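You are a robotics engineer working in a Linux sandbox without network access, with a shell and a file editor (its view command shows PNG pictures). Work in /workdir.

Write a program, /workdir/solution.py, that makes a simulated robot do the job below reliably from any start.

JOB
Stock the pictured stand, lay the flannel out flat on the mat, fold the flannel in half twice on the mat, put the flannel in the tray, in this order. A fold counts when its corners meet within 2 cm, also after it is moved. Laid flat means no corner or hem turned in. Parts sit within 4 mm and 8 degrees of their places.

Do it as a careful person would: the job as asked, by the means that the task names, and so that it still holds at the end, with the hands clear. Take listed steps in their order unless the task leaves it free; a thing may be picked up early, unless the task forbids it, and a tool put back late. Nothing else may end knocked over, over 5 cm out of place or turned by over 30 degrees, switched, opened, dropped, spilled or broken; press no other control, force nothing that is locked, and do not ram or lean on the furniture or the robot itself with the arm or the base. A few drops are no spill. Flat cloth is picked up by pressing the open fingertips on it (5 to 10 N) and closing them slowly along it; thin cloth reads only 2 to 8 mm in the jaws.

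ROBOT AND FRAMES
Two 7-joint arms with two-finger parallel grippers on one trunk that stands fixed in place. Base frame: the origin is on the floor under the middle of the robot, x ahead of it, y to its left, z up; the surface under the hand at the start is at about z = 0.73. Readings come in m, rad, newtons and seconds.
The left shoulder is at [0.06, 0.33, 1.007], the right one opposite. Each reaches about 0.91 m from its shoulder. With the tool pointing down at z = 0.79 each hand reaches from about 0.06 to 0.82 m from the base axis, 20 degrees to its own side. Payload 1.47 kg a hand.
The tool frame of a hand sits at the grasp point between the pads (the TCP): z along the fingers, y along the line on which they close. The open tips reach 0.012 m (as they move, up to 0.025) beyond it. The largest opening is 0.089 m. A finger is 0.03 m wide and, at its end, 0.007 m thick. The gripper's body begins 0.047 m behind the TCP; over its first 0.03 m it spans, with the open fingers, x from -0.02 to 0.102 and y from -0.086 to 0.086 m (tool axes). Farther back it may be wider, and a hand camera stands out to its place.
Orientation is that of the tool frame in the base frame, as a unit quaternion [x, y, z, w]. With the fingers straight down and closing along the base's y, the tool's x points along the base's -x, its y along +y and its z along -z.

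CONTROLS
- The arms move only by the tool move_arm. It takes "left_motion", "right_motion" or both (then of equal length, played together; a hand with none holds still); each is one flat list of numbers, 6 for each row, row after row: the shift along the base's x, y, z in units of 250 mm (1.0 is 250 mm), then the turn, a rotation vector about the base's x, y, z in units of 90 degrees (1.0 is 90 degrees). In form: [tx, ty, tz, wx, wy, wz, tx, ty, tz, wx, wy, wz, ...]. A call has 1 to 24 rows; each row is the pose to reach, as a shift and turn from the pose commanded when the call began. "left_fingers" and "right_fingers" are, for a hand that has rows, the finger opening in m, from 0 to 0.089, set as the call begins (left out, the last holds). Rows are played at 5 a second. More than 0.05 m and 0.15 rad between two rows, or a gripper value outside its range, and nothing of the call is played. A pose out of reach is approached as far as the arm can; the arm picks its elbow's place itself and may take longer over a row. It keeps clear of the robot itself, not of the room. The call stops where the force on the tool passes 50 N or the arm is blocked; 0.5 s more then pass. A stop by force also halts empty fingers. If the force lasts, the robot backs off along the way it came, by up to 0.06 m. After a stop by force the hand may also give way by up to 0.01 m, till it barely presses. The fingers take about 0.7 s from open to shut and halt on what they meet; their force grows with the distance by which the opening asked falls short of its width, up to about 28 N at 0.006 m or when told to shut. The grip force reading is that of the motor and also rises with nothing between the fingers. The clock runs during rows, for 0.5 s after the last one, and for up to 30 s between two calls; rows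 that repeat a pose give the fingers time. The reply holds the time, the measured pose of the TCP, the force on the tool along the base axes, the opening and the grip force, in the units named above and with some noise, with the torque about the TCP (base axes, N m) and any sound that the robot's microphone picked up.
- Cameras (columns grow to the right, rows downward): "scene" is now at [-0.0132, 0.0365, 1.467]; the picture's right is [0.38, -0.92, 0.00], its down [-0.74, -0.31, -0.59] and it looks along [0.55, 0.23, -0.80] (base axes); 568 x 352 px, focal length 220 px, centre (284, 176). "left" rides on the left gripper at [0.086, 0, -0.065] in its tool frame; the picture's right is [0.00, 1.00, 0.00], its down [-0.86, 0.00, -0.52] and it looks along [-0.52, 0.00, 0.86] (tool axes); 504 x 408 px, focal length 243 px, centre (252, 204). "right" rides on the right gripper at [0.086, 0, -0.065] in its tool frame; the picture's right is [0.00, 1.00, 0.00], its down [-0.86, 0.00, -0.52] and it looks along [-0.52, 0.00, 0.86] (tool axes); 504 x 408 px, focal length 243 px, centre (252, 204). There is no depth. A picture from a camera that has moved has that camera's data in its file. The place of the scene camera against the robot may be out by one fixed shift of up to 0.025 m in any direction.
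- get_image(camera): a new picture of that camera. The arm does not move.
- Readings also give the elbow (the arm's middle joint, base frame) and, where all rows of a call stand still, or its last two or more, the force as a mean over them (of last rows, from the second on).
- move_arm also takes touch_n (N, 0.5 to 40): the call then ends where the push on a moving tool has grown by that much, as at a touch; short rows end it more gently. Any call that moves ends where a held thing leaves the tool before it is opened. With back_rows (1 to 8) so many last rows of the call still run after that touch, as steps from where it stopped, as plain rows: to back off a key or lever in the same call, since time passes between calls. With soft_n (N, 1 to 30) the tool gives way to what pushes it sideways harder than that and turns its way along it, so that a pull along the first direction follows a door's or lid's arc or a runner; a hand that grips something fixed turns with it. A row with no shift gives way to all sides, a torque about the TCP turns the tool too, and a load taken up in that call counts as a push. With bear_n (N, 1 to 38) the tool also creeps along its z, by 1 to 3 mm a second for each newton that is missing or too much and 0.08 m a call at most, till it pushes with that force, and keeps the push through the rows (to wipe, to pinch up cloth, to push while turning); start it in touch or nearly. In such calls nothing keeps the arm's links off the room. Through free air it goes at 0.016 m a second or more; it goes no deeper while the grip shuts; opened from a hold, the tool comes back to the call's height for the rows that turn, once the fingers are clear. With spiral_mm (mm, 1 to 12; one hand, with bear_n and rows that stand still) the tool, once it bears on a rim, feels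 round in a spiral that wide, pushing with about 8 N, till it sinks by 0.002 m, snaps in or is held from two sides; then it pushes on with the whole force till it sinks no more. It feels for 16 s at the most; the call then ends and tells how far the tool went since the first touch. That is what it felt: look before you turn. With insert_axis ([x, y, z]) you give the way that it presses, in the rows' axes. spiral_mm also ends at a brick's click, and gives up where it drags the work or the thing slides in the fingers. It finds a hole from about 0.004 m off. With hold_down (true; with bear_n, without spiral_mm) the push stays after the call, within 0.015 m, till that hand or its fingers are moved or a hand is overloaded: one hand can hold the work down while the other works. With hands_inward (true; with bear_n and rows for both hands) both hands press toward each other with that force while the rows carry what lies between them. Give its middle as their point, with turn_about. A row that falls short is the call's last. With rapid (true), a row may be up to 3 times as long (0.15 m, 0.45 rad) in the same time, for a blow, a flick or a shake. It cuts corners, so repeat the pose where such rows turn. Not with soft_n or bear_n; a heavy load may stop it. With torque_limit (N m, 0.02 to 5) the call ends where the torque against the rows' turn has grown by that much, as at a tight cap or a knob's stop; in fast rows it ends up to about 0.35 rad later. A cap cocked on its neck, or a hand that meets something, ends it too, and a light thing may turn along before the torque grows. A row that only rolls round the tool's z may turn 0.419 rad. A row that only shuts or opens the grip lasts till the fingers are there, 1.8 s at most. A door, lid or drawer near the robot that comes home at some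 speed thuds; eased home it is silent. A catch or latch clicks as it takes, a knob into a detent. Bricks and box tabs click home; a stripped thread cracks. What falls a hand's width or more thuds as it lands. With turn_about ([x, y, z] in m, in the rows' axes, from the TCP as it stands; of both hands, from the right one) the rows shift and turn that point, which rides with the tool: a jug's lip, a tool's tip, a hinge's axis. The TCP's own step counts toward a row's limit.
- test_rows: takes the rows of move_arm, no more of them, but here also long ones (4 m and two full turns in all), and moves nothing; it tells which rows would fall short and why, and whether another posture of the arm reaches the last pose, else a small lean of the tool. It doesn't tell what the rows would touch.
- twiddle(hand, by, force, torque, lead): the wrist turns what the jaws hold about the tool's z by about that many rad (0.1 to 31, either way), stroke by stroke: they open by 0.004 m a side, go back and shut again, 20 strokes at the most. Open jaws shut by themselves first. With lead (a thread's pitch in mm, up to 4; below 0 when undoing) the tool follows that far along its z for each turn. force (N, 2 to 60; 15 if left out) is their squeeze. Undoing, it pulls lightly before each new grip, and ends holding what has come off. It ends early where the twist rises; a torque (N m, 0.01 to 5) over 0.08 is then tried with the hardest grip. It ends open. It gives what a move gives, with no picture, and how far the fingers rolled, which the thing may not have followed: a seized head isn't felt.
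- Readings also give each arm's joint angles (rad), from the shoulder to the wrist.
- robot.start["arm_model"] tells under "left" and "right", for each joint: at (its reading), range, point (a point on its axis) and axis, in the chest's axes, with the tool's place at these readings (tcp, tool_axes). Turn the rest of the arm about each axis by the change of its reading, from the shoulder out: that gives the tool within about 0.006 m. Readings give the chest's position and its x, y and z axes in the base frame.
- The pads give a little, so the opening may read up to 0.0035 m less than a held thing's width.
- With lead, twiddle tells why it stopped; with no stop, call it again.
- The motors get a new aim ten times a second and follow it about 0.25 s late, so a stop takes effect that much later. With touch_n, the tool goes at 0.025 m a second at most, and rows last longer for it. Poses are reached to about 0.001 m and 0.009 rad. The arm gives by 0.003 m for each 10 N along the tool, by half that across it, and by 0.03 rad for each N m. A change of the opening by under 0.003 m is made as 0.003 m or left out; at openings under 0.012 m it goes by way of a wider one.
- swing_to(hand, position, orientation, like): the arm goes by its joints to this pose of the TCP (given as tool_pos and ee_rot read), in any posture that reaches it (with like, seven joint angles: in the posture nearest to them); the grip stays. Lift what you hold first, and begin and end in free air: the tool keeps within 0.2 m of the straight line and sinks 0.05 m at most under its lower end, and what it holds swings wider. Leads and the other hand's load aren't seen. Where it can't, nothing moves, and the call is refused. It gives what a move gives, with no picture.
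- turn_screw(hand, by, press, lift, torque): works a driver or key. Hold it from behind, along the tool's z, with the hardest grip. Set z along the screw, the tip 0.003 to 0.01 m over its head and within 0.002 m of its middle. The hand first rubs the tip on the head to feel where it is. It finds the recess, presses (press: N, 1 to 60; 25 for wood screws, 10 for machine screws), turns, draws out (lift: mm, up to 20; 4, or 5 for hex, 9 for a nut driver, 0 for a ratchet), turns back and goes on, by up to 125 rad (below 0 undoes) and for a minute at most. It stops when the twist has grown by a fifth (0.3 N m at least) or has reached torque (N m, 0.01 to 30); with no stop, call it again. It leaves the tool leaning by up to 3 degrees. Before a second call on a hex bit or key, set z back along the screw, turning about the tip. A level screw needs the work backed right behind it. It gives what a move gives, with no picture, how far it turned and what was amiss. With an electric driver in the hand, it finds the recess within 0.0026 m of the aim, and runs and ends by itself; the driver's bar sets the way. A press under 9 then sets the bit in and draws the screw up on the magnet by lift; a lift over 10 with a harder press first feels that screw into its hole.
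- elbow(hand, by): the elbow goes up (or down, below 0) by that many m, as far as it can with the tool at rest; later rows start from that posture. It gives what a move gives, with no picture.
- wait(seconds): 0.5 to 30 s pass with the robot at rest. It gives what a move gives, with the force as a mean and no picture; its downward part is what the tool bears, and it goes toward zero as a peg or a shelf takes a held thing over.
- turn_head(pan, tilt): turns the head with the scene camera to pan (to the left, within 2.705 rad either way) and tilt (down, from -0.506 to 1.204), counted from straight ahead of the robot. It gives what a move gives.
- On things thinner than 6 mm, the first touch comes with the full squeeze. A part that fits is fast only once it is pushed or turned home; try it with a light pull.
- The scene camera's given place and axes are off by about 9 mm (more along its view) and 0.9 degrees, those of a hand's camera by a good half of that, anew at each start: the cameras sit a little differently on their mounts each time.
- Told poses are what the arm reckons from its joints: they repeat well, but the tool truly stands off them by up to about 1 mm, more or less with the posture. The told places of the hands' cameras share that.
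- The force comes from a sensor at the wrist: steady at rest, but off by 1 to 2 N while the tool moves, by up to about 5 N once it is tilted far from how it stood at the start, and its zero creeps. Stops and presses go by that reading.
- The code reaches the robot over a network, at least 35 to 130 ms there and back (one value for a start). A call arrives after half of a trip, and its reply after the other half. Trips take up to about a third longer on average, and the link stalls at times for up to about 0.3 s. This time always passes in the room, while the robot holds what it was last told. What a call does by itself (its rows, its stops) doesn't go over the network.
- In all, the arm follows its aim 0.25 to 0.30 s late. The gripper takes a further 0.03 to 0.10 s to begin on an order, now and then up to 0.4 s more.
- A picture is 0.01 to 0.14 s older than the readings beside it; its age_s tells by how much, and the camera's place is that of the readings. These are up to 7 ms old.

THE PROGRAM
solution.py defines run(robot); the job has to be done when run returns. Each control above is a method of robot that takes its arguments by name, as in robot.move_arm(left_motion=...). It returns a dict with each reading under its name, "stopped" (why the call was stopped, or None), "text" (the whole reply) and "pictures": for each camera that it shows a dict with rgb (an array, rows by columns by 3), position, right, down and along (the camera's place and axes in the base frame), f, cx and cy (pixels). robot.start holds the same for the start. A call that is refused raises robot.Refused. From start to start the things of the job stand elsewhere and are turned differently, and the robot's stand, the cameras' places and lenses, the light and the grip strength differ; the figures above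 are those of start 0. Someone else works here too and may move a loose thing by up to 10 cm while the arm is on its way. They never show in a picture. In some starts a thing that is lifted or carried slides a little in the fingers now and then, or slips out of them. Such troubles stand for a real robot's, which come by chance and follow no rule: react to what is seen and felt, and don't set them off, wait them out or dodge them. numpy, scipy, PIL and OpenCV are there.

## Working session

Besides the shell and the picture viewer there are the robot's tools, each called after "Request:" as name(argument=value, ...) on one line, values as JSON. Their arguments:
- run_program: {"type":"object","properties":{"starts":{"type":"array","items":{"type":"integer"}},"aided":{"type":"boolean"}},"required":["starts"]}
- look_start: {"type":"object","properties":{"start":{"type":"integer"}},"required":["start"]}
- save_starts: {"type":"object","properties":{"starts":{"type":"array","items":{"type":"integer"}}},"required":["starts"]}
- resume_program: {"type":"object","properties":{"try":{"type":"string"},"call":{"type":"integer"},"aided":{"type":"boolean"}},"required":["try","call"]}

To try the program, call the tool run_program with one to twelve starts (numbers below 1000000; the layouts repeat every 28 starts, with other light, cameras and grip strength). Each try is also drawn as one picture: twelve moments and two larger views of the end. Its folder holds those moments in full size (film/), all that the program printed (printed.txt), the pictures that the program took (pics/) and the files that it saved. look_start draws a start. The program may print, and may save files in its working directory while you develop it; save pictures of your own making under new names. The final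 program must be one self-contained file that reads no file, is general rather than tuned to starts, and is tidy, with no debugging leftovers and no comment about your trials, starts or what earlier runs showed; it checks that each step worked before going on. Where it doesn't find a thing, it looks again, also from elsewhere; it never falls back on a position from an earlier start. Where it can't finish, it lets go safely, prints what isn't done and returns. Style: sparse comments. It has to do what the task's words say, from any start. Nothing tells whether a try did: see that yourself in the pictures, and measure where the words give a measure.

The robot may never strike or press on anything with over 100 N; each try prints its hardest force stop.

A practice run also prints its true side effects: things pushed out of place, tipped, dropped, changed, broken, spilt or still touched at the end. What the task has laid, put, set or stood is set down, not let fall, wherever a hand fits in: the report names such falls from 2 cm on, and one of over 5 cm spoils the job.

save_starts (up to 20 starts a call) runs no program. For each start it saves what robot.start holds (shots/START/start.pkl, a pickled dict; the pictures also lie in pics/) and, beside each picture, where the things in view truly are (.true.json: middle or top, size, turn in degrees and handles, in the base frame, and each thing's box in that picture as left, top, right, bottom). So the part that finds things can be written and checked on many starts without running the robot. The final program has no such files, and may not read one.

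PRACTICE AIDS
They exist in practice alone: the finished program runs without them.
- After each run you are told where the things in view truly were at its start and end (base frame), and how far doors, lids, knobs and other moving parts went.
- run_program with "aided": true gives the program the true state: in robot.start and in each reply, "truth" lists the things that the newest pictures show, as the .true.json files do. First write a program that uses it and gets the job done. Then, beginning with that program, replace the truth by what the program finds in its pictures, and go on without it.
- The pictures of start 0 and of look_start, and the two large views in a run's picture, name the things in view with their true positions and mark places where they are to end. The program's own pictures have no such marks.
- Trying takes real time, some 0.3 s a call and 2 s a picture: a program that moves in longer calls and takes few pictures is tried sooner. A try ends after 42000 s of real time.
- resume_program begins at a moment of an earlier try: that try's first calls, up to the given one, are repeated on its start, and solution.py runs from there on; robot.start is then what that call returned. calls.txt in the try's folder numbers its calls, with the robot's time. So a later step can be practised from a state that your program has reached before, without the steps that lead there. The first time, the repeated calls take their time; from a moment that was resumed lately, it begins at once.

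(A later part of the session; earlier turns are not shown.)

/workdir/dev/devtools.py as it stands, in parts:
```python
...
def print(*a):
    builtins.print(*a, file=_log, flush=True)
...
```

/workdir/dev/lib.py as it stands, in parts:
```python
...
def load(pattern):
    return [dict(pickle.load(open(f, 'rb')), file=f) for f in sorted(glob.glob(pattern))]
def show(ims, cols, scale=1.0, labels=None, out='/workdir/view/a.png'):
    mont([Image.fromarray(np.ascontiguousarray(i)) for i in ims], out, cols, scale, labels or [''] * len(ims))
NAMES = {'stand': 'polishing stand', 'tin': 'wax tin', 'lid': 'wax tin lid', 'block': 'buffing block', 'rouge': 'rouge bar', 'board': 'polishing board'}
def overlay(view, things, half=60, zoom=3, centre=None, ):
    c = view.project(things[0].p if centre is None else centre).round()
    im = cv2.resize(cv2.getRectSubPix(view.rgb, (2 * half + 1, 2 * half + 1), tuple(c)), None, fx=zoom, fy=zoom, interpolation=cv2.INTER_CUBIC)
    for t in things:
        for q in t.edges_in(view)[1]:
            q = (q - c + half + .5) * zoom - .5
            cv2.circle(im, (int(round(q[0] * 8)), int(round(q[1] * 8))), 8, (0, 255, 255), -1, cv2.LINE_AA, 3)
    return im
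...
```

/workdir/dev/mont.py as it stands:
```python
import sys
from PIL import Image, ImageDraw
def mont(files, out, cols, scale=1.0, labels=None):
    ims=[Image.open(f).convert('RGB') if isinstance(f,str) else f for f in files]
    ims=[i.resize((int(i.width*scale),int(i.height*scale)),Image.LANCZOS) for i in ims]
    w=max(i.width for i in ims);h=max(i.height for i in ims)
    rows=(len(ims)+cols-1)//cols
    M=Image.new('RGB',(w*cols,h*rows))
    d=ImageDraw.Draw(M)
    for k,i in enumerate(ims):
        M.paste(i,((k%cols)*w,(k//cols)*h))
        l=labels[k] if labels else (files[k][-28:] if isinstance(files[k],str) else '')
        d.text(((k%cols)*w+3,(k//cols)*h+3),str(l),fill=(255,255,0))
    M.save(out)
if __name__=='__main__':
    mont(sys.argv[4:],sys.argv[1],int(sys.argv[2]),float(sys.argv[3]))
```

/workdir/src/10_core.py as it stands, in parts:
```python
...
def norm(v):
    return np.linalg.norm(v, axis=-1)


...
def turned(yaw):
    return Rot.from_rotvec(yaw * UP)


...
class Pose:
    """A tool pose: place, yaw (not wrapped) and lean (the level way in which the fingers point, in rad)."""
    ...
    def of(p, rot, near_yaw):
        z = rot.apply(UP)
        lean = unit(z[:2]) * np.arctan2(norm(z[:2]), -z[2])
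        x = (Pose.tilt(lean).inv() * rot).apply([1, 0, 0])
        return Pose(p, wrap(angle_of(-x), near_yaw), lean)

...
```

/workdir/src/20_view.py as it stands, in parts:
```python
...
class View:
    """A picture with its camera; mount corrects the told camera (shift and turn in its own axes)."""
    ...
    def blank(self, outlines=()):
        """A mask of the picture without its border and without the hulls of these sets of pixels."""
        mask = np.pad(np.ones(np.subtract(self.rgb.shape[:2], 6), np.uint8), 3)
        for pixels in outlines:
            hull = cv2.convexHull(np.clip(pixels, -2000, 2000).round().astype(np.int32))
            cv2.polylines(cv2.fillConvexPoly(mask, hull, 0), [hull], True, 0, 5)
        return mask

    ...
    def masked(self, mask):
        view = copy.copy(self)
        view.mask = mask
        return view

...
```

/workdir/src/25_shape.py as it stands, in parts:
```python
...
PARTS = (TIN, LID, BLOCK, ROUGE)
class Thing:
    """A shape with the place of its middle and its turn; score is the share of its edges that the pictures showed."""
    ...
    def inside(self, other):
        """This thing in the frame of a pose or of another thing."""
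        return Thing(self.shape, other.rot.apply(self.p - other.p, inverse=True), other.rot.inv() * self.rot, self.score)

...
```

View /workdir/view/a.png

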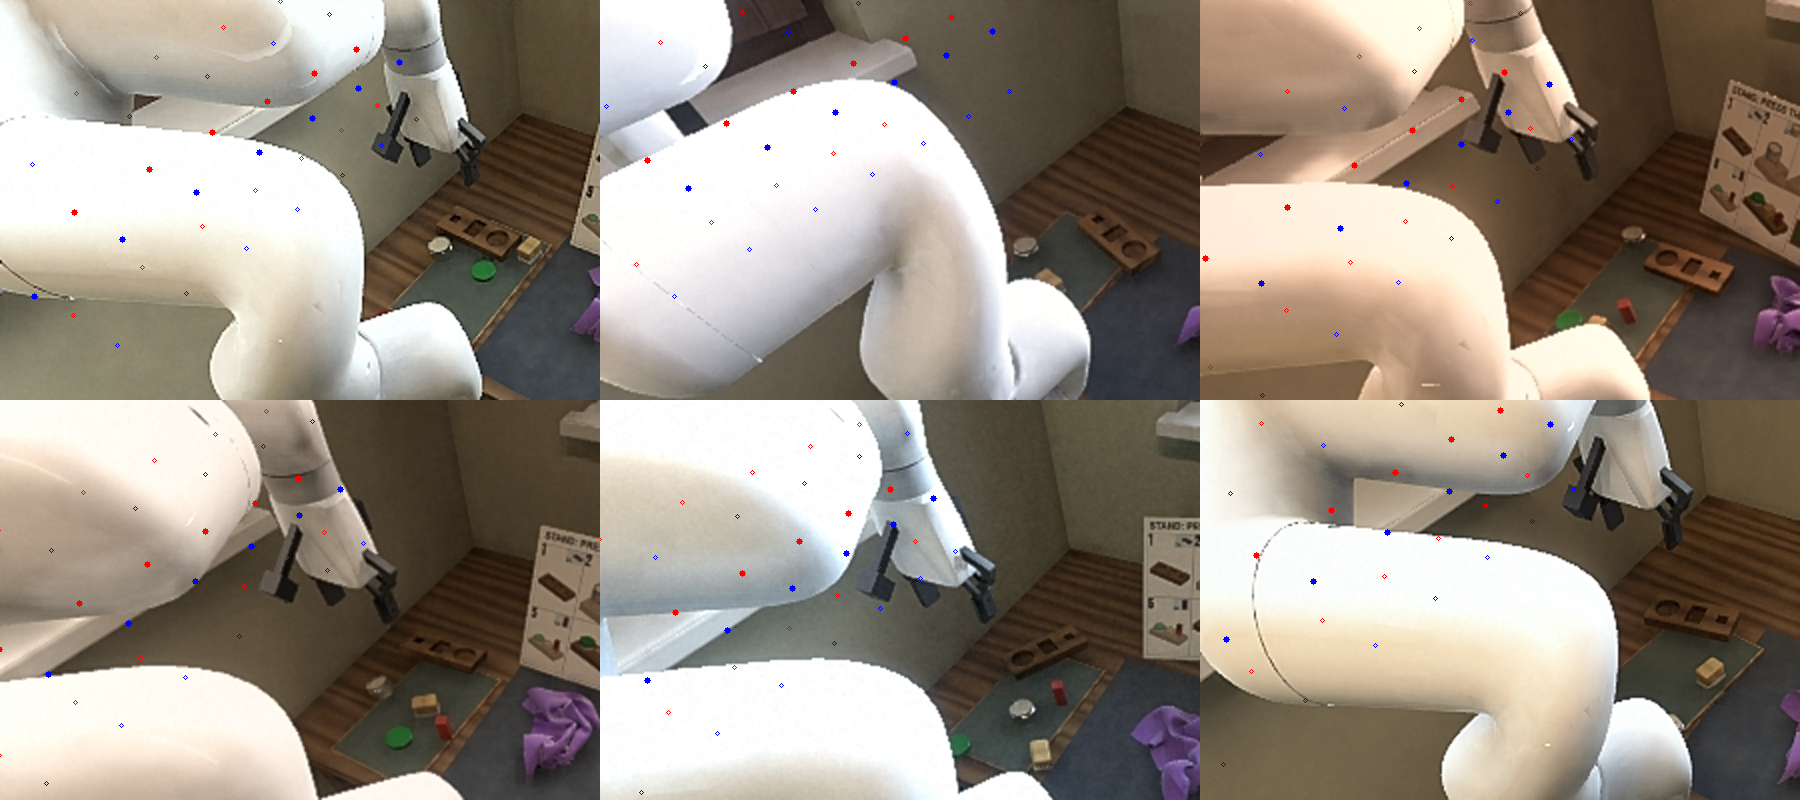

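```bash
cd /workdir && cat >> dev/lib.py <<'E'
import re
def mount_of(run):
    t = open(run + '/log.txt').read()
    return [np.array(eval(x)) for x in re.findall(r"array\((\[[^]]*\])\)", t[t.index('wall'):].split('\n')[0])]
def views_of(run, pattern):
    m = mount_of(run); out = []
    for p in load(run + '/' + pattern):
        h = 'right' if '_right_' in p['file'] else 'left'
        v = View(p, m[h == 'right'], p['state'][h + '_finger_gap']); v.truth = p['truth']; v.state = p['state']; v.file = p['file']
        v.pose = Pose.of(p['state'][h + '_tool_pos'], Rot.from_quat(p['state'][h + '_ee_rot']), 0); out.append(v)
    return out
def true_thing(shape, truth):
    t = truth[NAMES[shape.name]]
    return Thing(shape, t['centre'], turned(np.radians(t['yaw']))), t['tilt']
E
cat > /tmp/t.py <<'E'
exec(open('/workdir/dev/lib.py').read())
D={s.name:[] for s in PARTS}
for run in sorted(glob.glob('runs/009*')):
    for v in views_of(run,'p*_hover.pkl')+views_of(run,'p*_line_up.pkl'):
        for sh in PARTS:
            if NAMES[sh.name] in v.truth:
                t,tilt=true_thing(sh,v.truth);q=t.inside(v.pose).p
                if norm(q[:2])<.012 and q[2]<.04 and tilt<=1 and abs(v.gap-(.05,.055,.05,.022)[PARTS.index(sh)])<.003: D[sh.name].append((v.masked(v.blank()),t))
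ims=[]
for n,d in D.items():
    print(n,len(d))
    for v,t in d[::max(1,len(d)//4)][:4]: ims.append(overlay(v,[t],75,3))
show(ims,4)
E
python3 /tmp/t.py
```

```text
tin 8
lid 9
block 15
rouge 3
```

View /workdir/view/a.png

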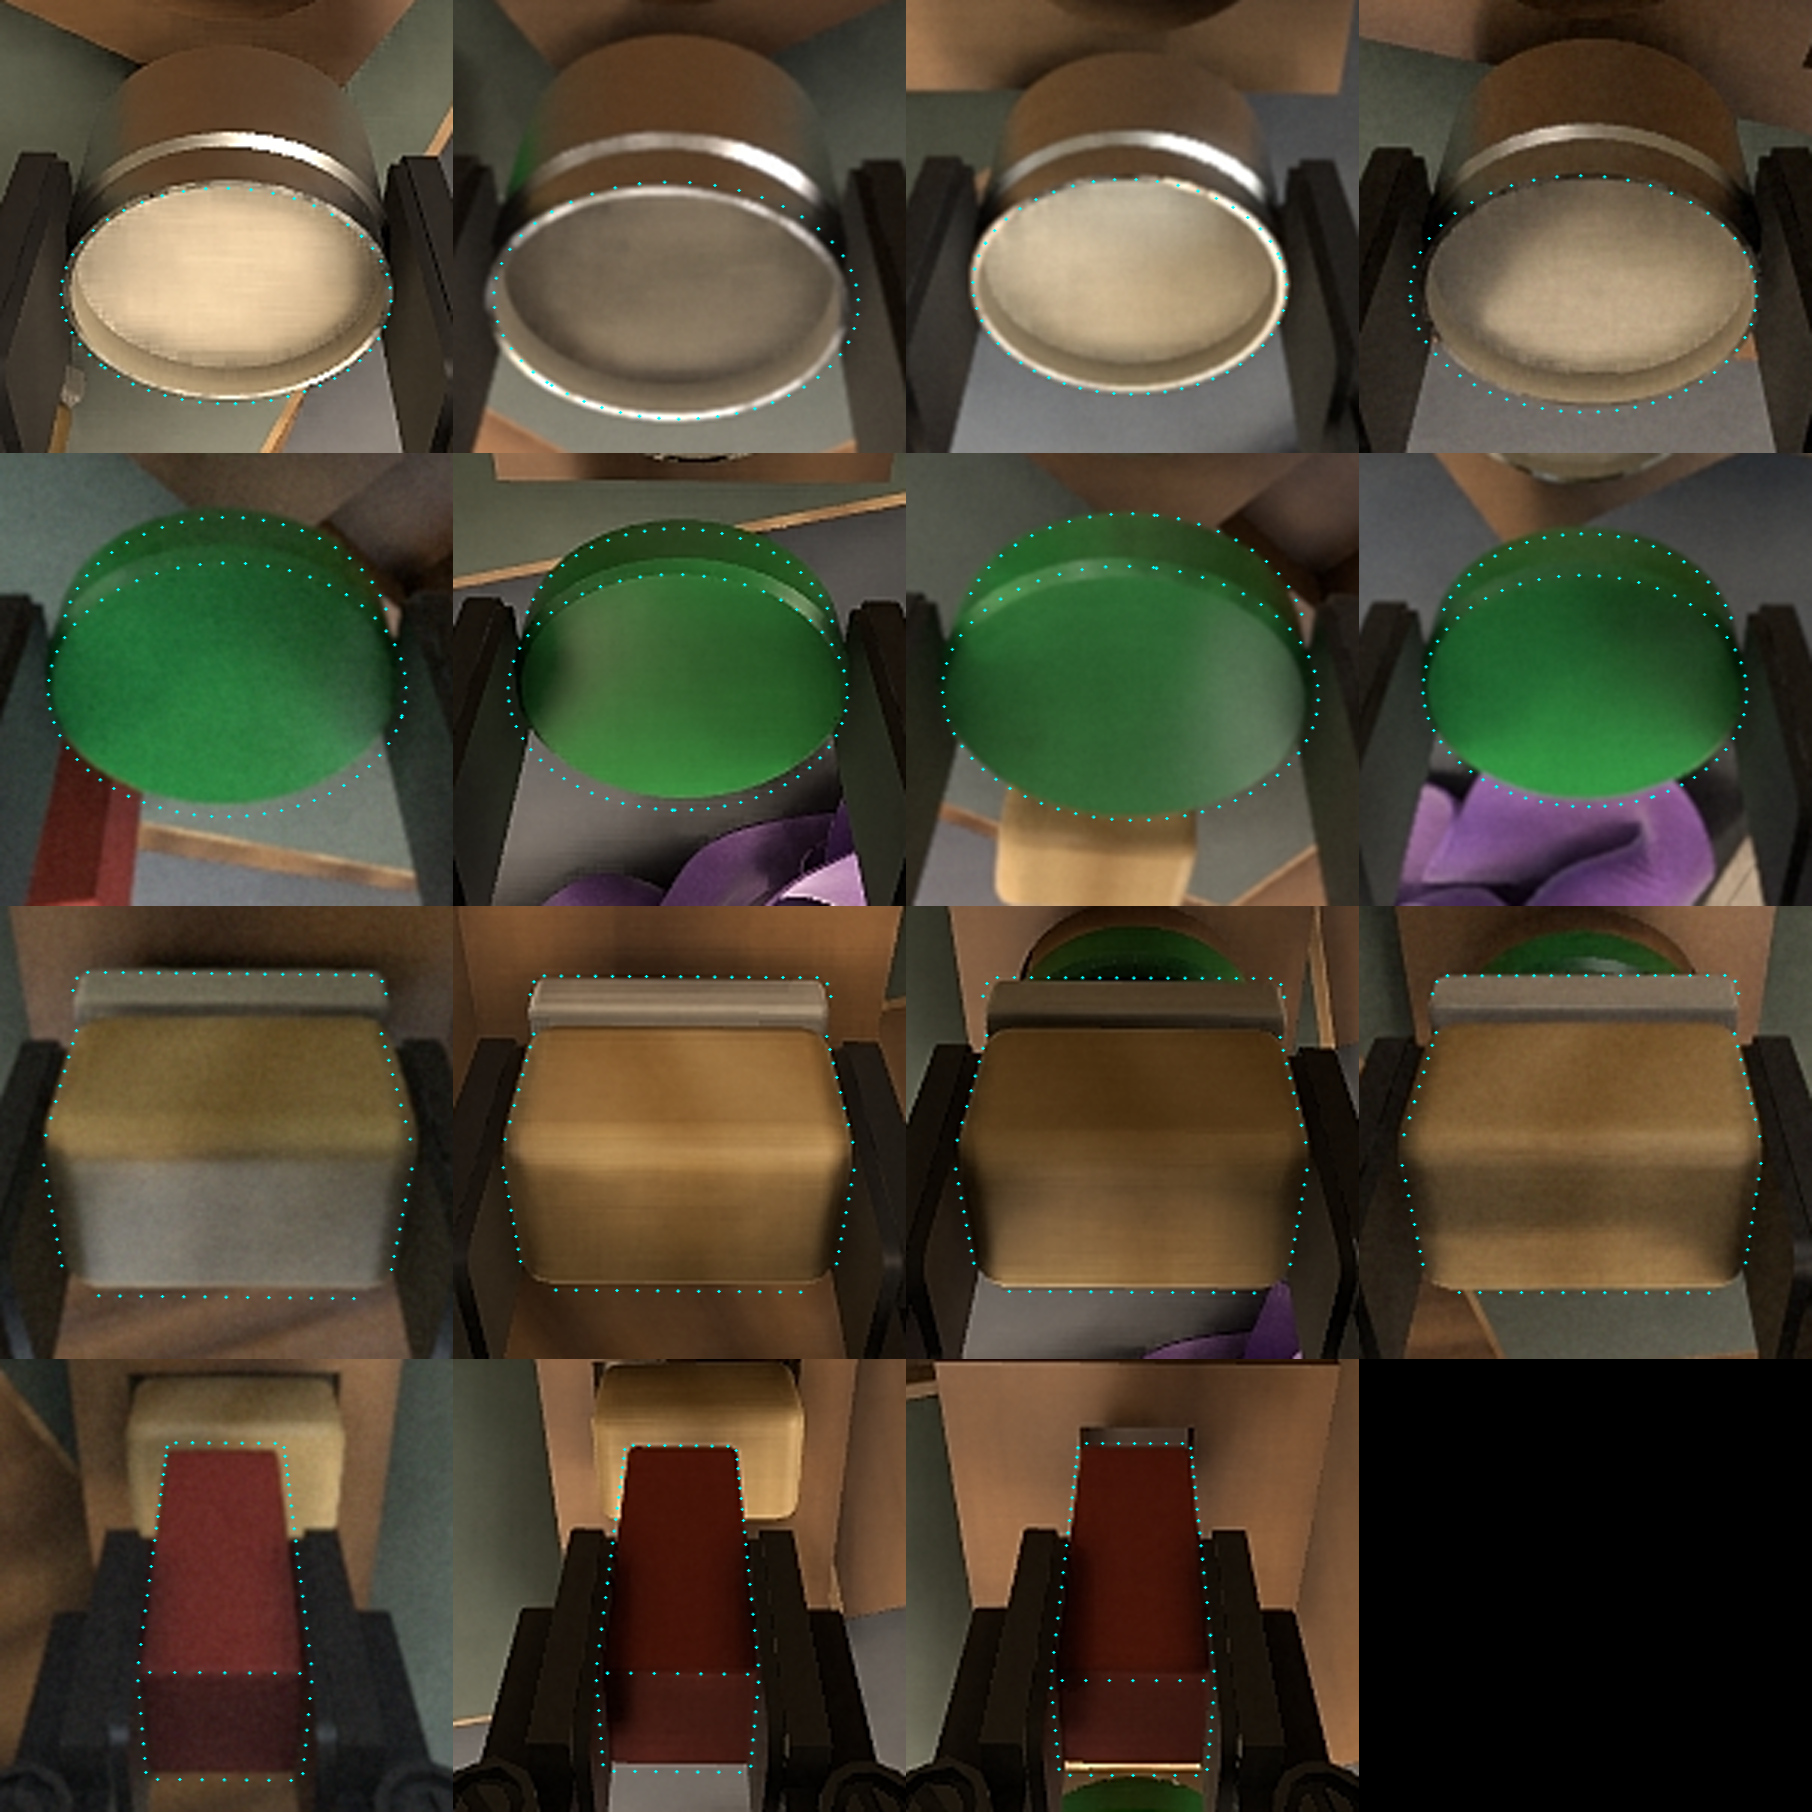

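```bash
cd /workdir && ls && ls src dev runs && wc -l src/*.py dev/*.py && cat src/10_core.py
```

```text
dev
pics
runs
shots
solution.py
src
start0
view
dev:
base0.py
build.sh
devtools.py
exp_cloth.py
exp_s2.py
exp_stock.py
exp_survey.py
lib.py
mont.py
ortho.py
pm.py

runs:
003_start3
004_start3
005_start17
005_start2
005_start20
005_start3
006_start114
006_start142
006_start2
006_start30
006_start58
006_start86
007_start104
007_start132
007_start160
007_start17
007_start3
007_start31
007_start45
007_start59
007_start73
008_start1
008_start10
008_start13
008_start15
008_start22
008_start27
008_start4
008_start7
009_start0
009_start1
009_start11
009_start13
009_start4
009_start7

src:
10_core.py
20_view.py
25_shape.py
28_bench.py
30_stand.py
  263 src/10_core.py
  127 src/20_view.py
  302 src/25_shape.py
   89 src/28_bench.py
  365 src/30_stand.py
   83 dev/base0.py
   49 dev/devtools.py
   48 dev/exp_cloth.py
   16 dev/exp_s2.py
   11 dev/exp_stock.py
   18 dev/exp_survey.py
   45 dev/lib.py
   16 dev/mont.py
   21 dev/ortho.py
    6 dev/pm.py
 1459 total
"""Stocks the polishing stand, then spreads the flannel, folds it twice and lays it in the tray."""
import copy
import itertools
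from collections import namedtuple
from functools import cached_property, lru_cache

import cv2
import numpy as np
from scipy import ndimage
from scipy.optimize import least_squares
from scipy.spatial.transform import Rotation as Rot

PI = np.pi
UP = np.array([0.0, 0.0, 1.0])
TABLE = 0.73
BOARD_TOP = TABLE + 0.01
OPEN = 0.089
HANDS = ("left", "right")
SHOULDER = {"left": np.array([0.06, 0.33, 1.007]), "right": np.array([0.06, -0.33, 1.007])}
CAMERA_MOUNT = np.array([0.086, 0.0, -0.065])
CAMERA_AXES = np.array([[0, 1, 0], [-0.855, 0, -0.519], [-0.519, 0, 0.855]]).T
POINTING_DOWN = Rot.from_quat([0, 1, 0, 0])


class Trouble(Exception):
    """A step could not be done."""


def vec(*parts):
    return np.hstack(parts).astype(float)


def norm(v):
    return np.linalg.norm(v, axis=-1)


def unit(v):
    return np.asarray(v, float) / max(np.linalg.norm(v), 1e-9)


def heading(angle):
    return np.array([np.cos(angle), np.sin(angle)])


def angle_of(v):
    return np.arctan2(v[1], v[0])


def left_of(v):
    return np.array([-v[1], v[0]])


def wrap(angle, about=0.0, period=2 * PI):
    return (angle - about + period / 2) % period - period / 2 + about


def turned(yaw):
    return Rot.from_rotvec(yaw * UP)


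def rises(values, low, high):
    return np.clip((values - low) / (high - low), 0, 1)


def grid(*axes):
    return np.array(list(itertools.product(*axes)), float)


# ---------------------------------------------------------------- the hands

def tip_reach(gap):
    """How far the fingertips stand beyond the TCP; they swing on an arc."""
    return float(np.interp(gap, [0, 0.02, 0.035, 0.05, 0.07, OPEN], [0.0255, 0.0257, 0.025, 0.0235, 0.019, 0.012]))


def finger_points(gap, side, reach):
    return np.vstack([grid((-0.015, 0, 0.015), side * (gap / 2 + vec(0, 0.007 + 0.45 * back)), [reach - back])
                      for back in np.linspace(0, reach + 0.047, 7)])


@lru_cache(maxsize=None)
def hand_points(gap, shut_to):
    """Points all over a hand whose fingers close from one opening to another."""
    body = grid(np.linspace(-0.02, 0.02, 3), np.linspace(-0.086, 0.086, 9), (-0.047, -0.077))
    camera = grid(np.linspace(0.04, 0.102, 4), np.linspace(-0.03, 0.03, 4), (-0.047, -0.09))
    wrist = np.array([vec(0.052 * heading(a), -z) for a in np.arange(12) * PI / 6 for z in np.arange(0.09, 0.34, 0.04)])
    return np.vstack([body, camera, wrist] + [finger_points(gap, side, tip_reach(shut_to)) for side in (-1, 1)])


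class Pose:
    """A tool pose: place, yaw (not wrapped) and lean (the level way in which the fingers point, in rad)."""

    def __init__(self, p, yaw, lean=(0.0, 0.0)):
        self.p, self.yaw, self.lean = np.array(p, float), float(yaw), np.array(lean, float)

    @staticmethod
    def of(p, rot, near_yaw):
        z = rot.apply(UP)
        lean = unit(z[:2]) * np.arctan2(norm(z[:2]), -z[2])
        x = (Pose.tilt(lean).inv() * rot).apply([1, 0, 0])
        return Pose(p, wrap(angle_of(-x), near_yaw), lean)

    @staticmethod
    def tilt(lean):
        return Rot.from_rotvec([lean[1], -lean[0], 0.0])

    @staticmethod
    def by_point(place, yaw, lean=(0.0, 0.0), point=(0.0, 0.0, 0.0255)):
        """The pose that brings a point of the tool (the shut fingertips, if none is named) to a place."""
        pose = Pose(place, yaw, lean)
        return pose.moved(-pose.rot.apply(point))

    @cached_property
    def rot(self):
        return Pose.tilt(self.lean) * turned(self.yaw) * POINTING_DOWN

    def point(self, local):
        return self.p + self.rot.apply(local)

    def moved(self, shift):
        return Pose(self.p + shift, self.yaw, self.lean)

    def at_height(self, z):
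        return Pose(vec(self.p[:2], z), self.yaw, self.lean)

    def backed(self, distance):
        return Pose(self.point(-distance * UP), self.yaw, self.lean)

    def toward(self, other, share):
        return Pose(self.p + share * (other.p - self.p), self.yaw + share * (other.yaw - self.yaw),
                    self.lean + share * (other.lean - self.lean))


def azimuth(hand, p):
    return angle_of(np.asarray(p)[:2] - SHOULDER[hand][:2])


def wrist_slack(hand, pose):
    """How far the last joint is from its end stop, in rad; the stop is where the camera faces the shoulder."""
    turn = pose.yaw - azimuth(hand, pose.point([0, 0, -0.25]))
    return min(-0.09 - turn, turn + 6.19)


def reach_slack(hand, pose):
    """How much farther the arm could stretch, in m."""
    axis = pose.rot.apply(UP)
    flange = pose.p - 0.247 * axis - SHOULDER[hand]
    across = flange - axis * (flange @ axis)
    return 0.64 - norm(flange - 0.076 * unit(across))


def within_reach(hand, pose):
    return wrist_slack(hand, pose) > 0.3 and reach_slack(hand, pose) > 0.005


def viewpoint(target, height, yaw, slant=0.0):
    """The pose whose camera is height above the target and sees it clear of the fingers, slant off the plumb line."""
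    ahead = heading(yaw)
    eye = vec(np.asarray(target)[:2] - ahead * height * np.tan(slant), TABLE + height)
    return Pose.by_point(eye, yaw, ahead * (slant - 0.3), CAMERA_MOUNT)


class Rig:
    """The robot, with the poses last commanded and the corrections of the hand cameras' mounts."""

    def __init__(self, robot):
        self.robot, self.now = robot, robot.start
        self.aim = {hand: self.pose(hand) for hand in HANDS}
        self.mount = {hand: np.zeros(6) for hand in HANDS}

    def pose(self, hand):
        p, wrist = np.array(self.now[hand + "_tool_pos"]), self.now[hand + "_joint angles"][6]
        near_yaw = azimuth(hand, p) - PI + (wrist if hand == "left" else -wrist)
        return Pose.of(p, Rot.from_quat(self.now[hand + "_ee_rot"]), near_yaw)

    def force(self, hand):
        return np.array(self.now.get(hand + "_mean force", self.now[hand + "_wrist_force"]))

    def gap(self, hand):
        return self.now[hand + "_finger_gap"]

    def heard(self, sound):
        return sound in self.now["text"].lower()

    def rows(self, hand, poses):
        start = self.aim[hand]
        back = start.rot.inv()
        return [float(x) for q in poses for x in vec((q.p - start.p) / 0.25, (q.rot * back).as_rotvec() / (PI / 2))]

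    def play(self, tracks, fingers=None, **options):
        """Plays a pose a row for each hand. Returns whether all rows ran to their end."""
        count = len(next(iter(tracks.values())))
        for first in range(0, count, 24):
            part = {hand: track[first:first + 24] for hand, track in tracks.items()}
            call = {hand + "_motion": self.rows(hand, poses) for hand, poses in part.items()}
            if fingers is not None and first == 0:
                call.update({hand + "_fingers": float(np.clip(fingers, 0, OPEN)) for hand in part})
            self.now = self.robot.move_arm(**call, **options)
            whole = not self.now["stopped"] and "out of reach" not in self.now["text"]
            for hand, poses in part.items():
                rested = len(poses) > 1 and poses[-1] is poses[-2] and norm(self.force(hand)) < 2.5
                self.aim[hand] = poses[-1] if whole and not options and not rested else self.pose(hand)
            if not whole:
                return False
        return True

    def tracks(self, routes, step, rest):
        """Cuts routes (waypoints for each hand, None to stay) into rows of at most step metres."""
        tracks = {hand: [self.aim[hand]] for hand in routes}
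        for goals in zip(*routes.values()):
            legs = [(track[-1], goal or track[-1]) for track, goal in zip(tracks.values(), goals)]
            size = max(max(norm(b.p - a.p) / step, np.hypot(b.yaw - a.yaw, norm(b.lean - a.lean)) / 0.13) for a, b in legs)
            count = max(1, int(np.ceil(size)))
            for track, (a, b) in zip(tracks.values(), legs):
                track += [a.toward(b, (k + 1) / count) for k in range(count)]
        return {hand: track[1:] + track[-1:] * rest for hand, track in tracks.items()}

    def move(self, routes, step=0.04, fingers=None, rest=0, **options):
        return self.play(self.tracks(routes, step, rest), fingers, **options)

    def go(self, hand, *route, **options):
        return self.move({hand: route}, **options)

    def stay(self, hands, rows=1, fingers=None, **options):
        hands = [hands] if isinstance(hands, str) else hands
        return self.play({hand: [self.aim[hand]] * rows for hand in hands}, fingers, **options)

    def settle(self, hand, pose, step=0.02):
        """Goes to a pose and works off what the arm misses it by."""
        for _ in range(3):
            if not self.go(hand, pose, step=step, rest=2):
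                return False
            there = self.pose(hand)
            if norm(there.p - pose.p) < 0.0004 and (there.rot * pose.rot.inv()).magnitude() < 0.005:
                break
        return True

    def can_play(self, routes):
        """Asks the robot whether the arms could follow these routes."""
        tracks = self.tracks(routes, 0.2, 0)
        count = len(next(iter(tracks.values())))
        picks = np.unique(np.linspace(0, count - 1, min(count, 24)).round().astype(int))
        reply = self.robot.test_rows(**{hand + "_motion": self.rows(hand, [track[k] for k in picks])
                                        for hand, track in tracks.items()})
        return "every row is in reach" in reply["text"]

    def swing(self, hand, pose):
        """Goes to a pose in free air by the joints, ending with the elbow up."""
        sign, bearing = (-1 if hand == "left" else 1), azimuth(hand, pose.p)
        like = [sign * bearing, 0.0, 0.0, 1.8, 0.0, 1.3, -sign * (pose.yaw - bearing + PI)]
        try:
            self.now = self.robot.swing_to(hand=hand, position=pose.p.tolist(), orientation=pose.rot.as_quat().tolist(),
                                           like=[float(angle) for angle in like])
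        except self.robot.Refused:
            return False
        self.aim[hand] = pose
        return self.stay(hand, 2)

    def look(self, hand):
        picture = self.robot.get_image(camera=hand)["pictures"][hand]
        return View(picture, self.mount[hand], self.gap(hand))
```

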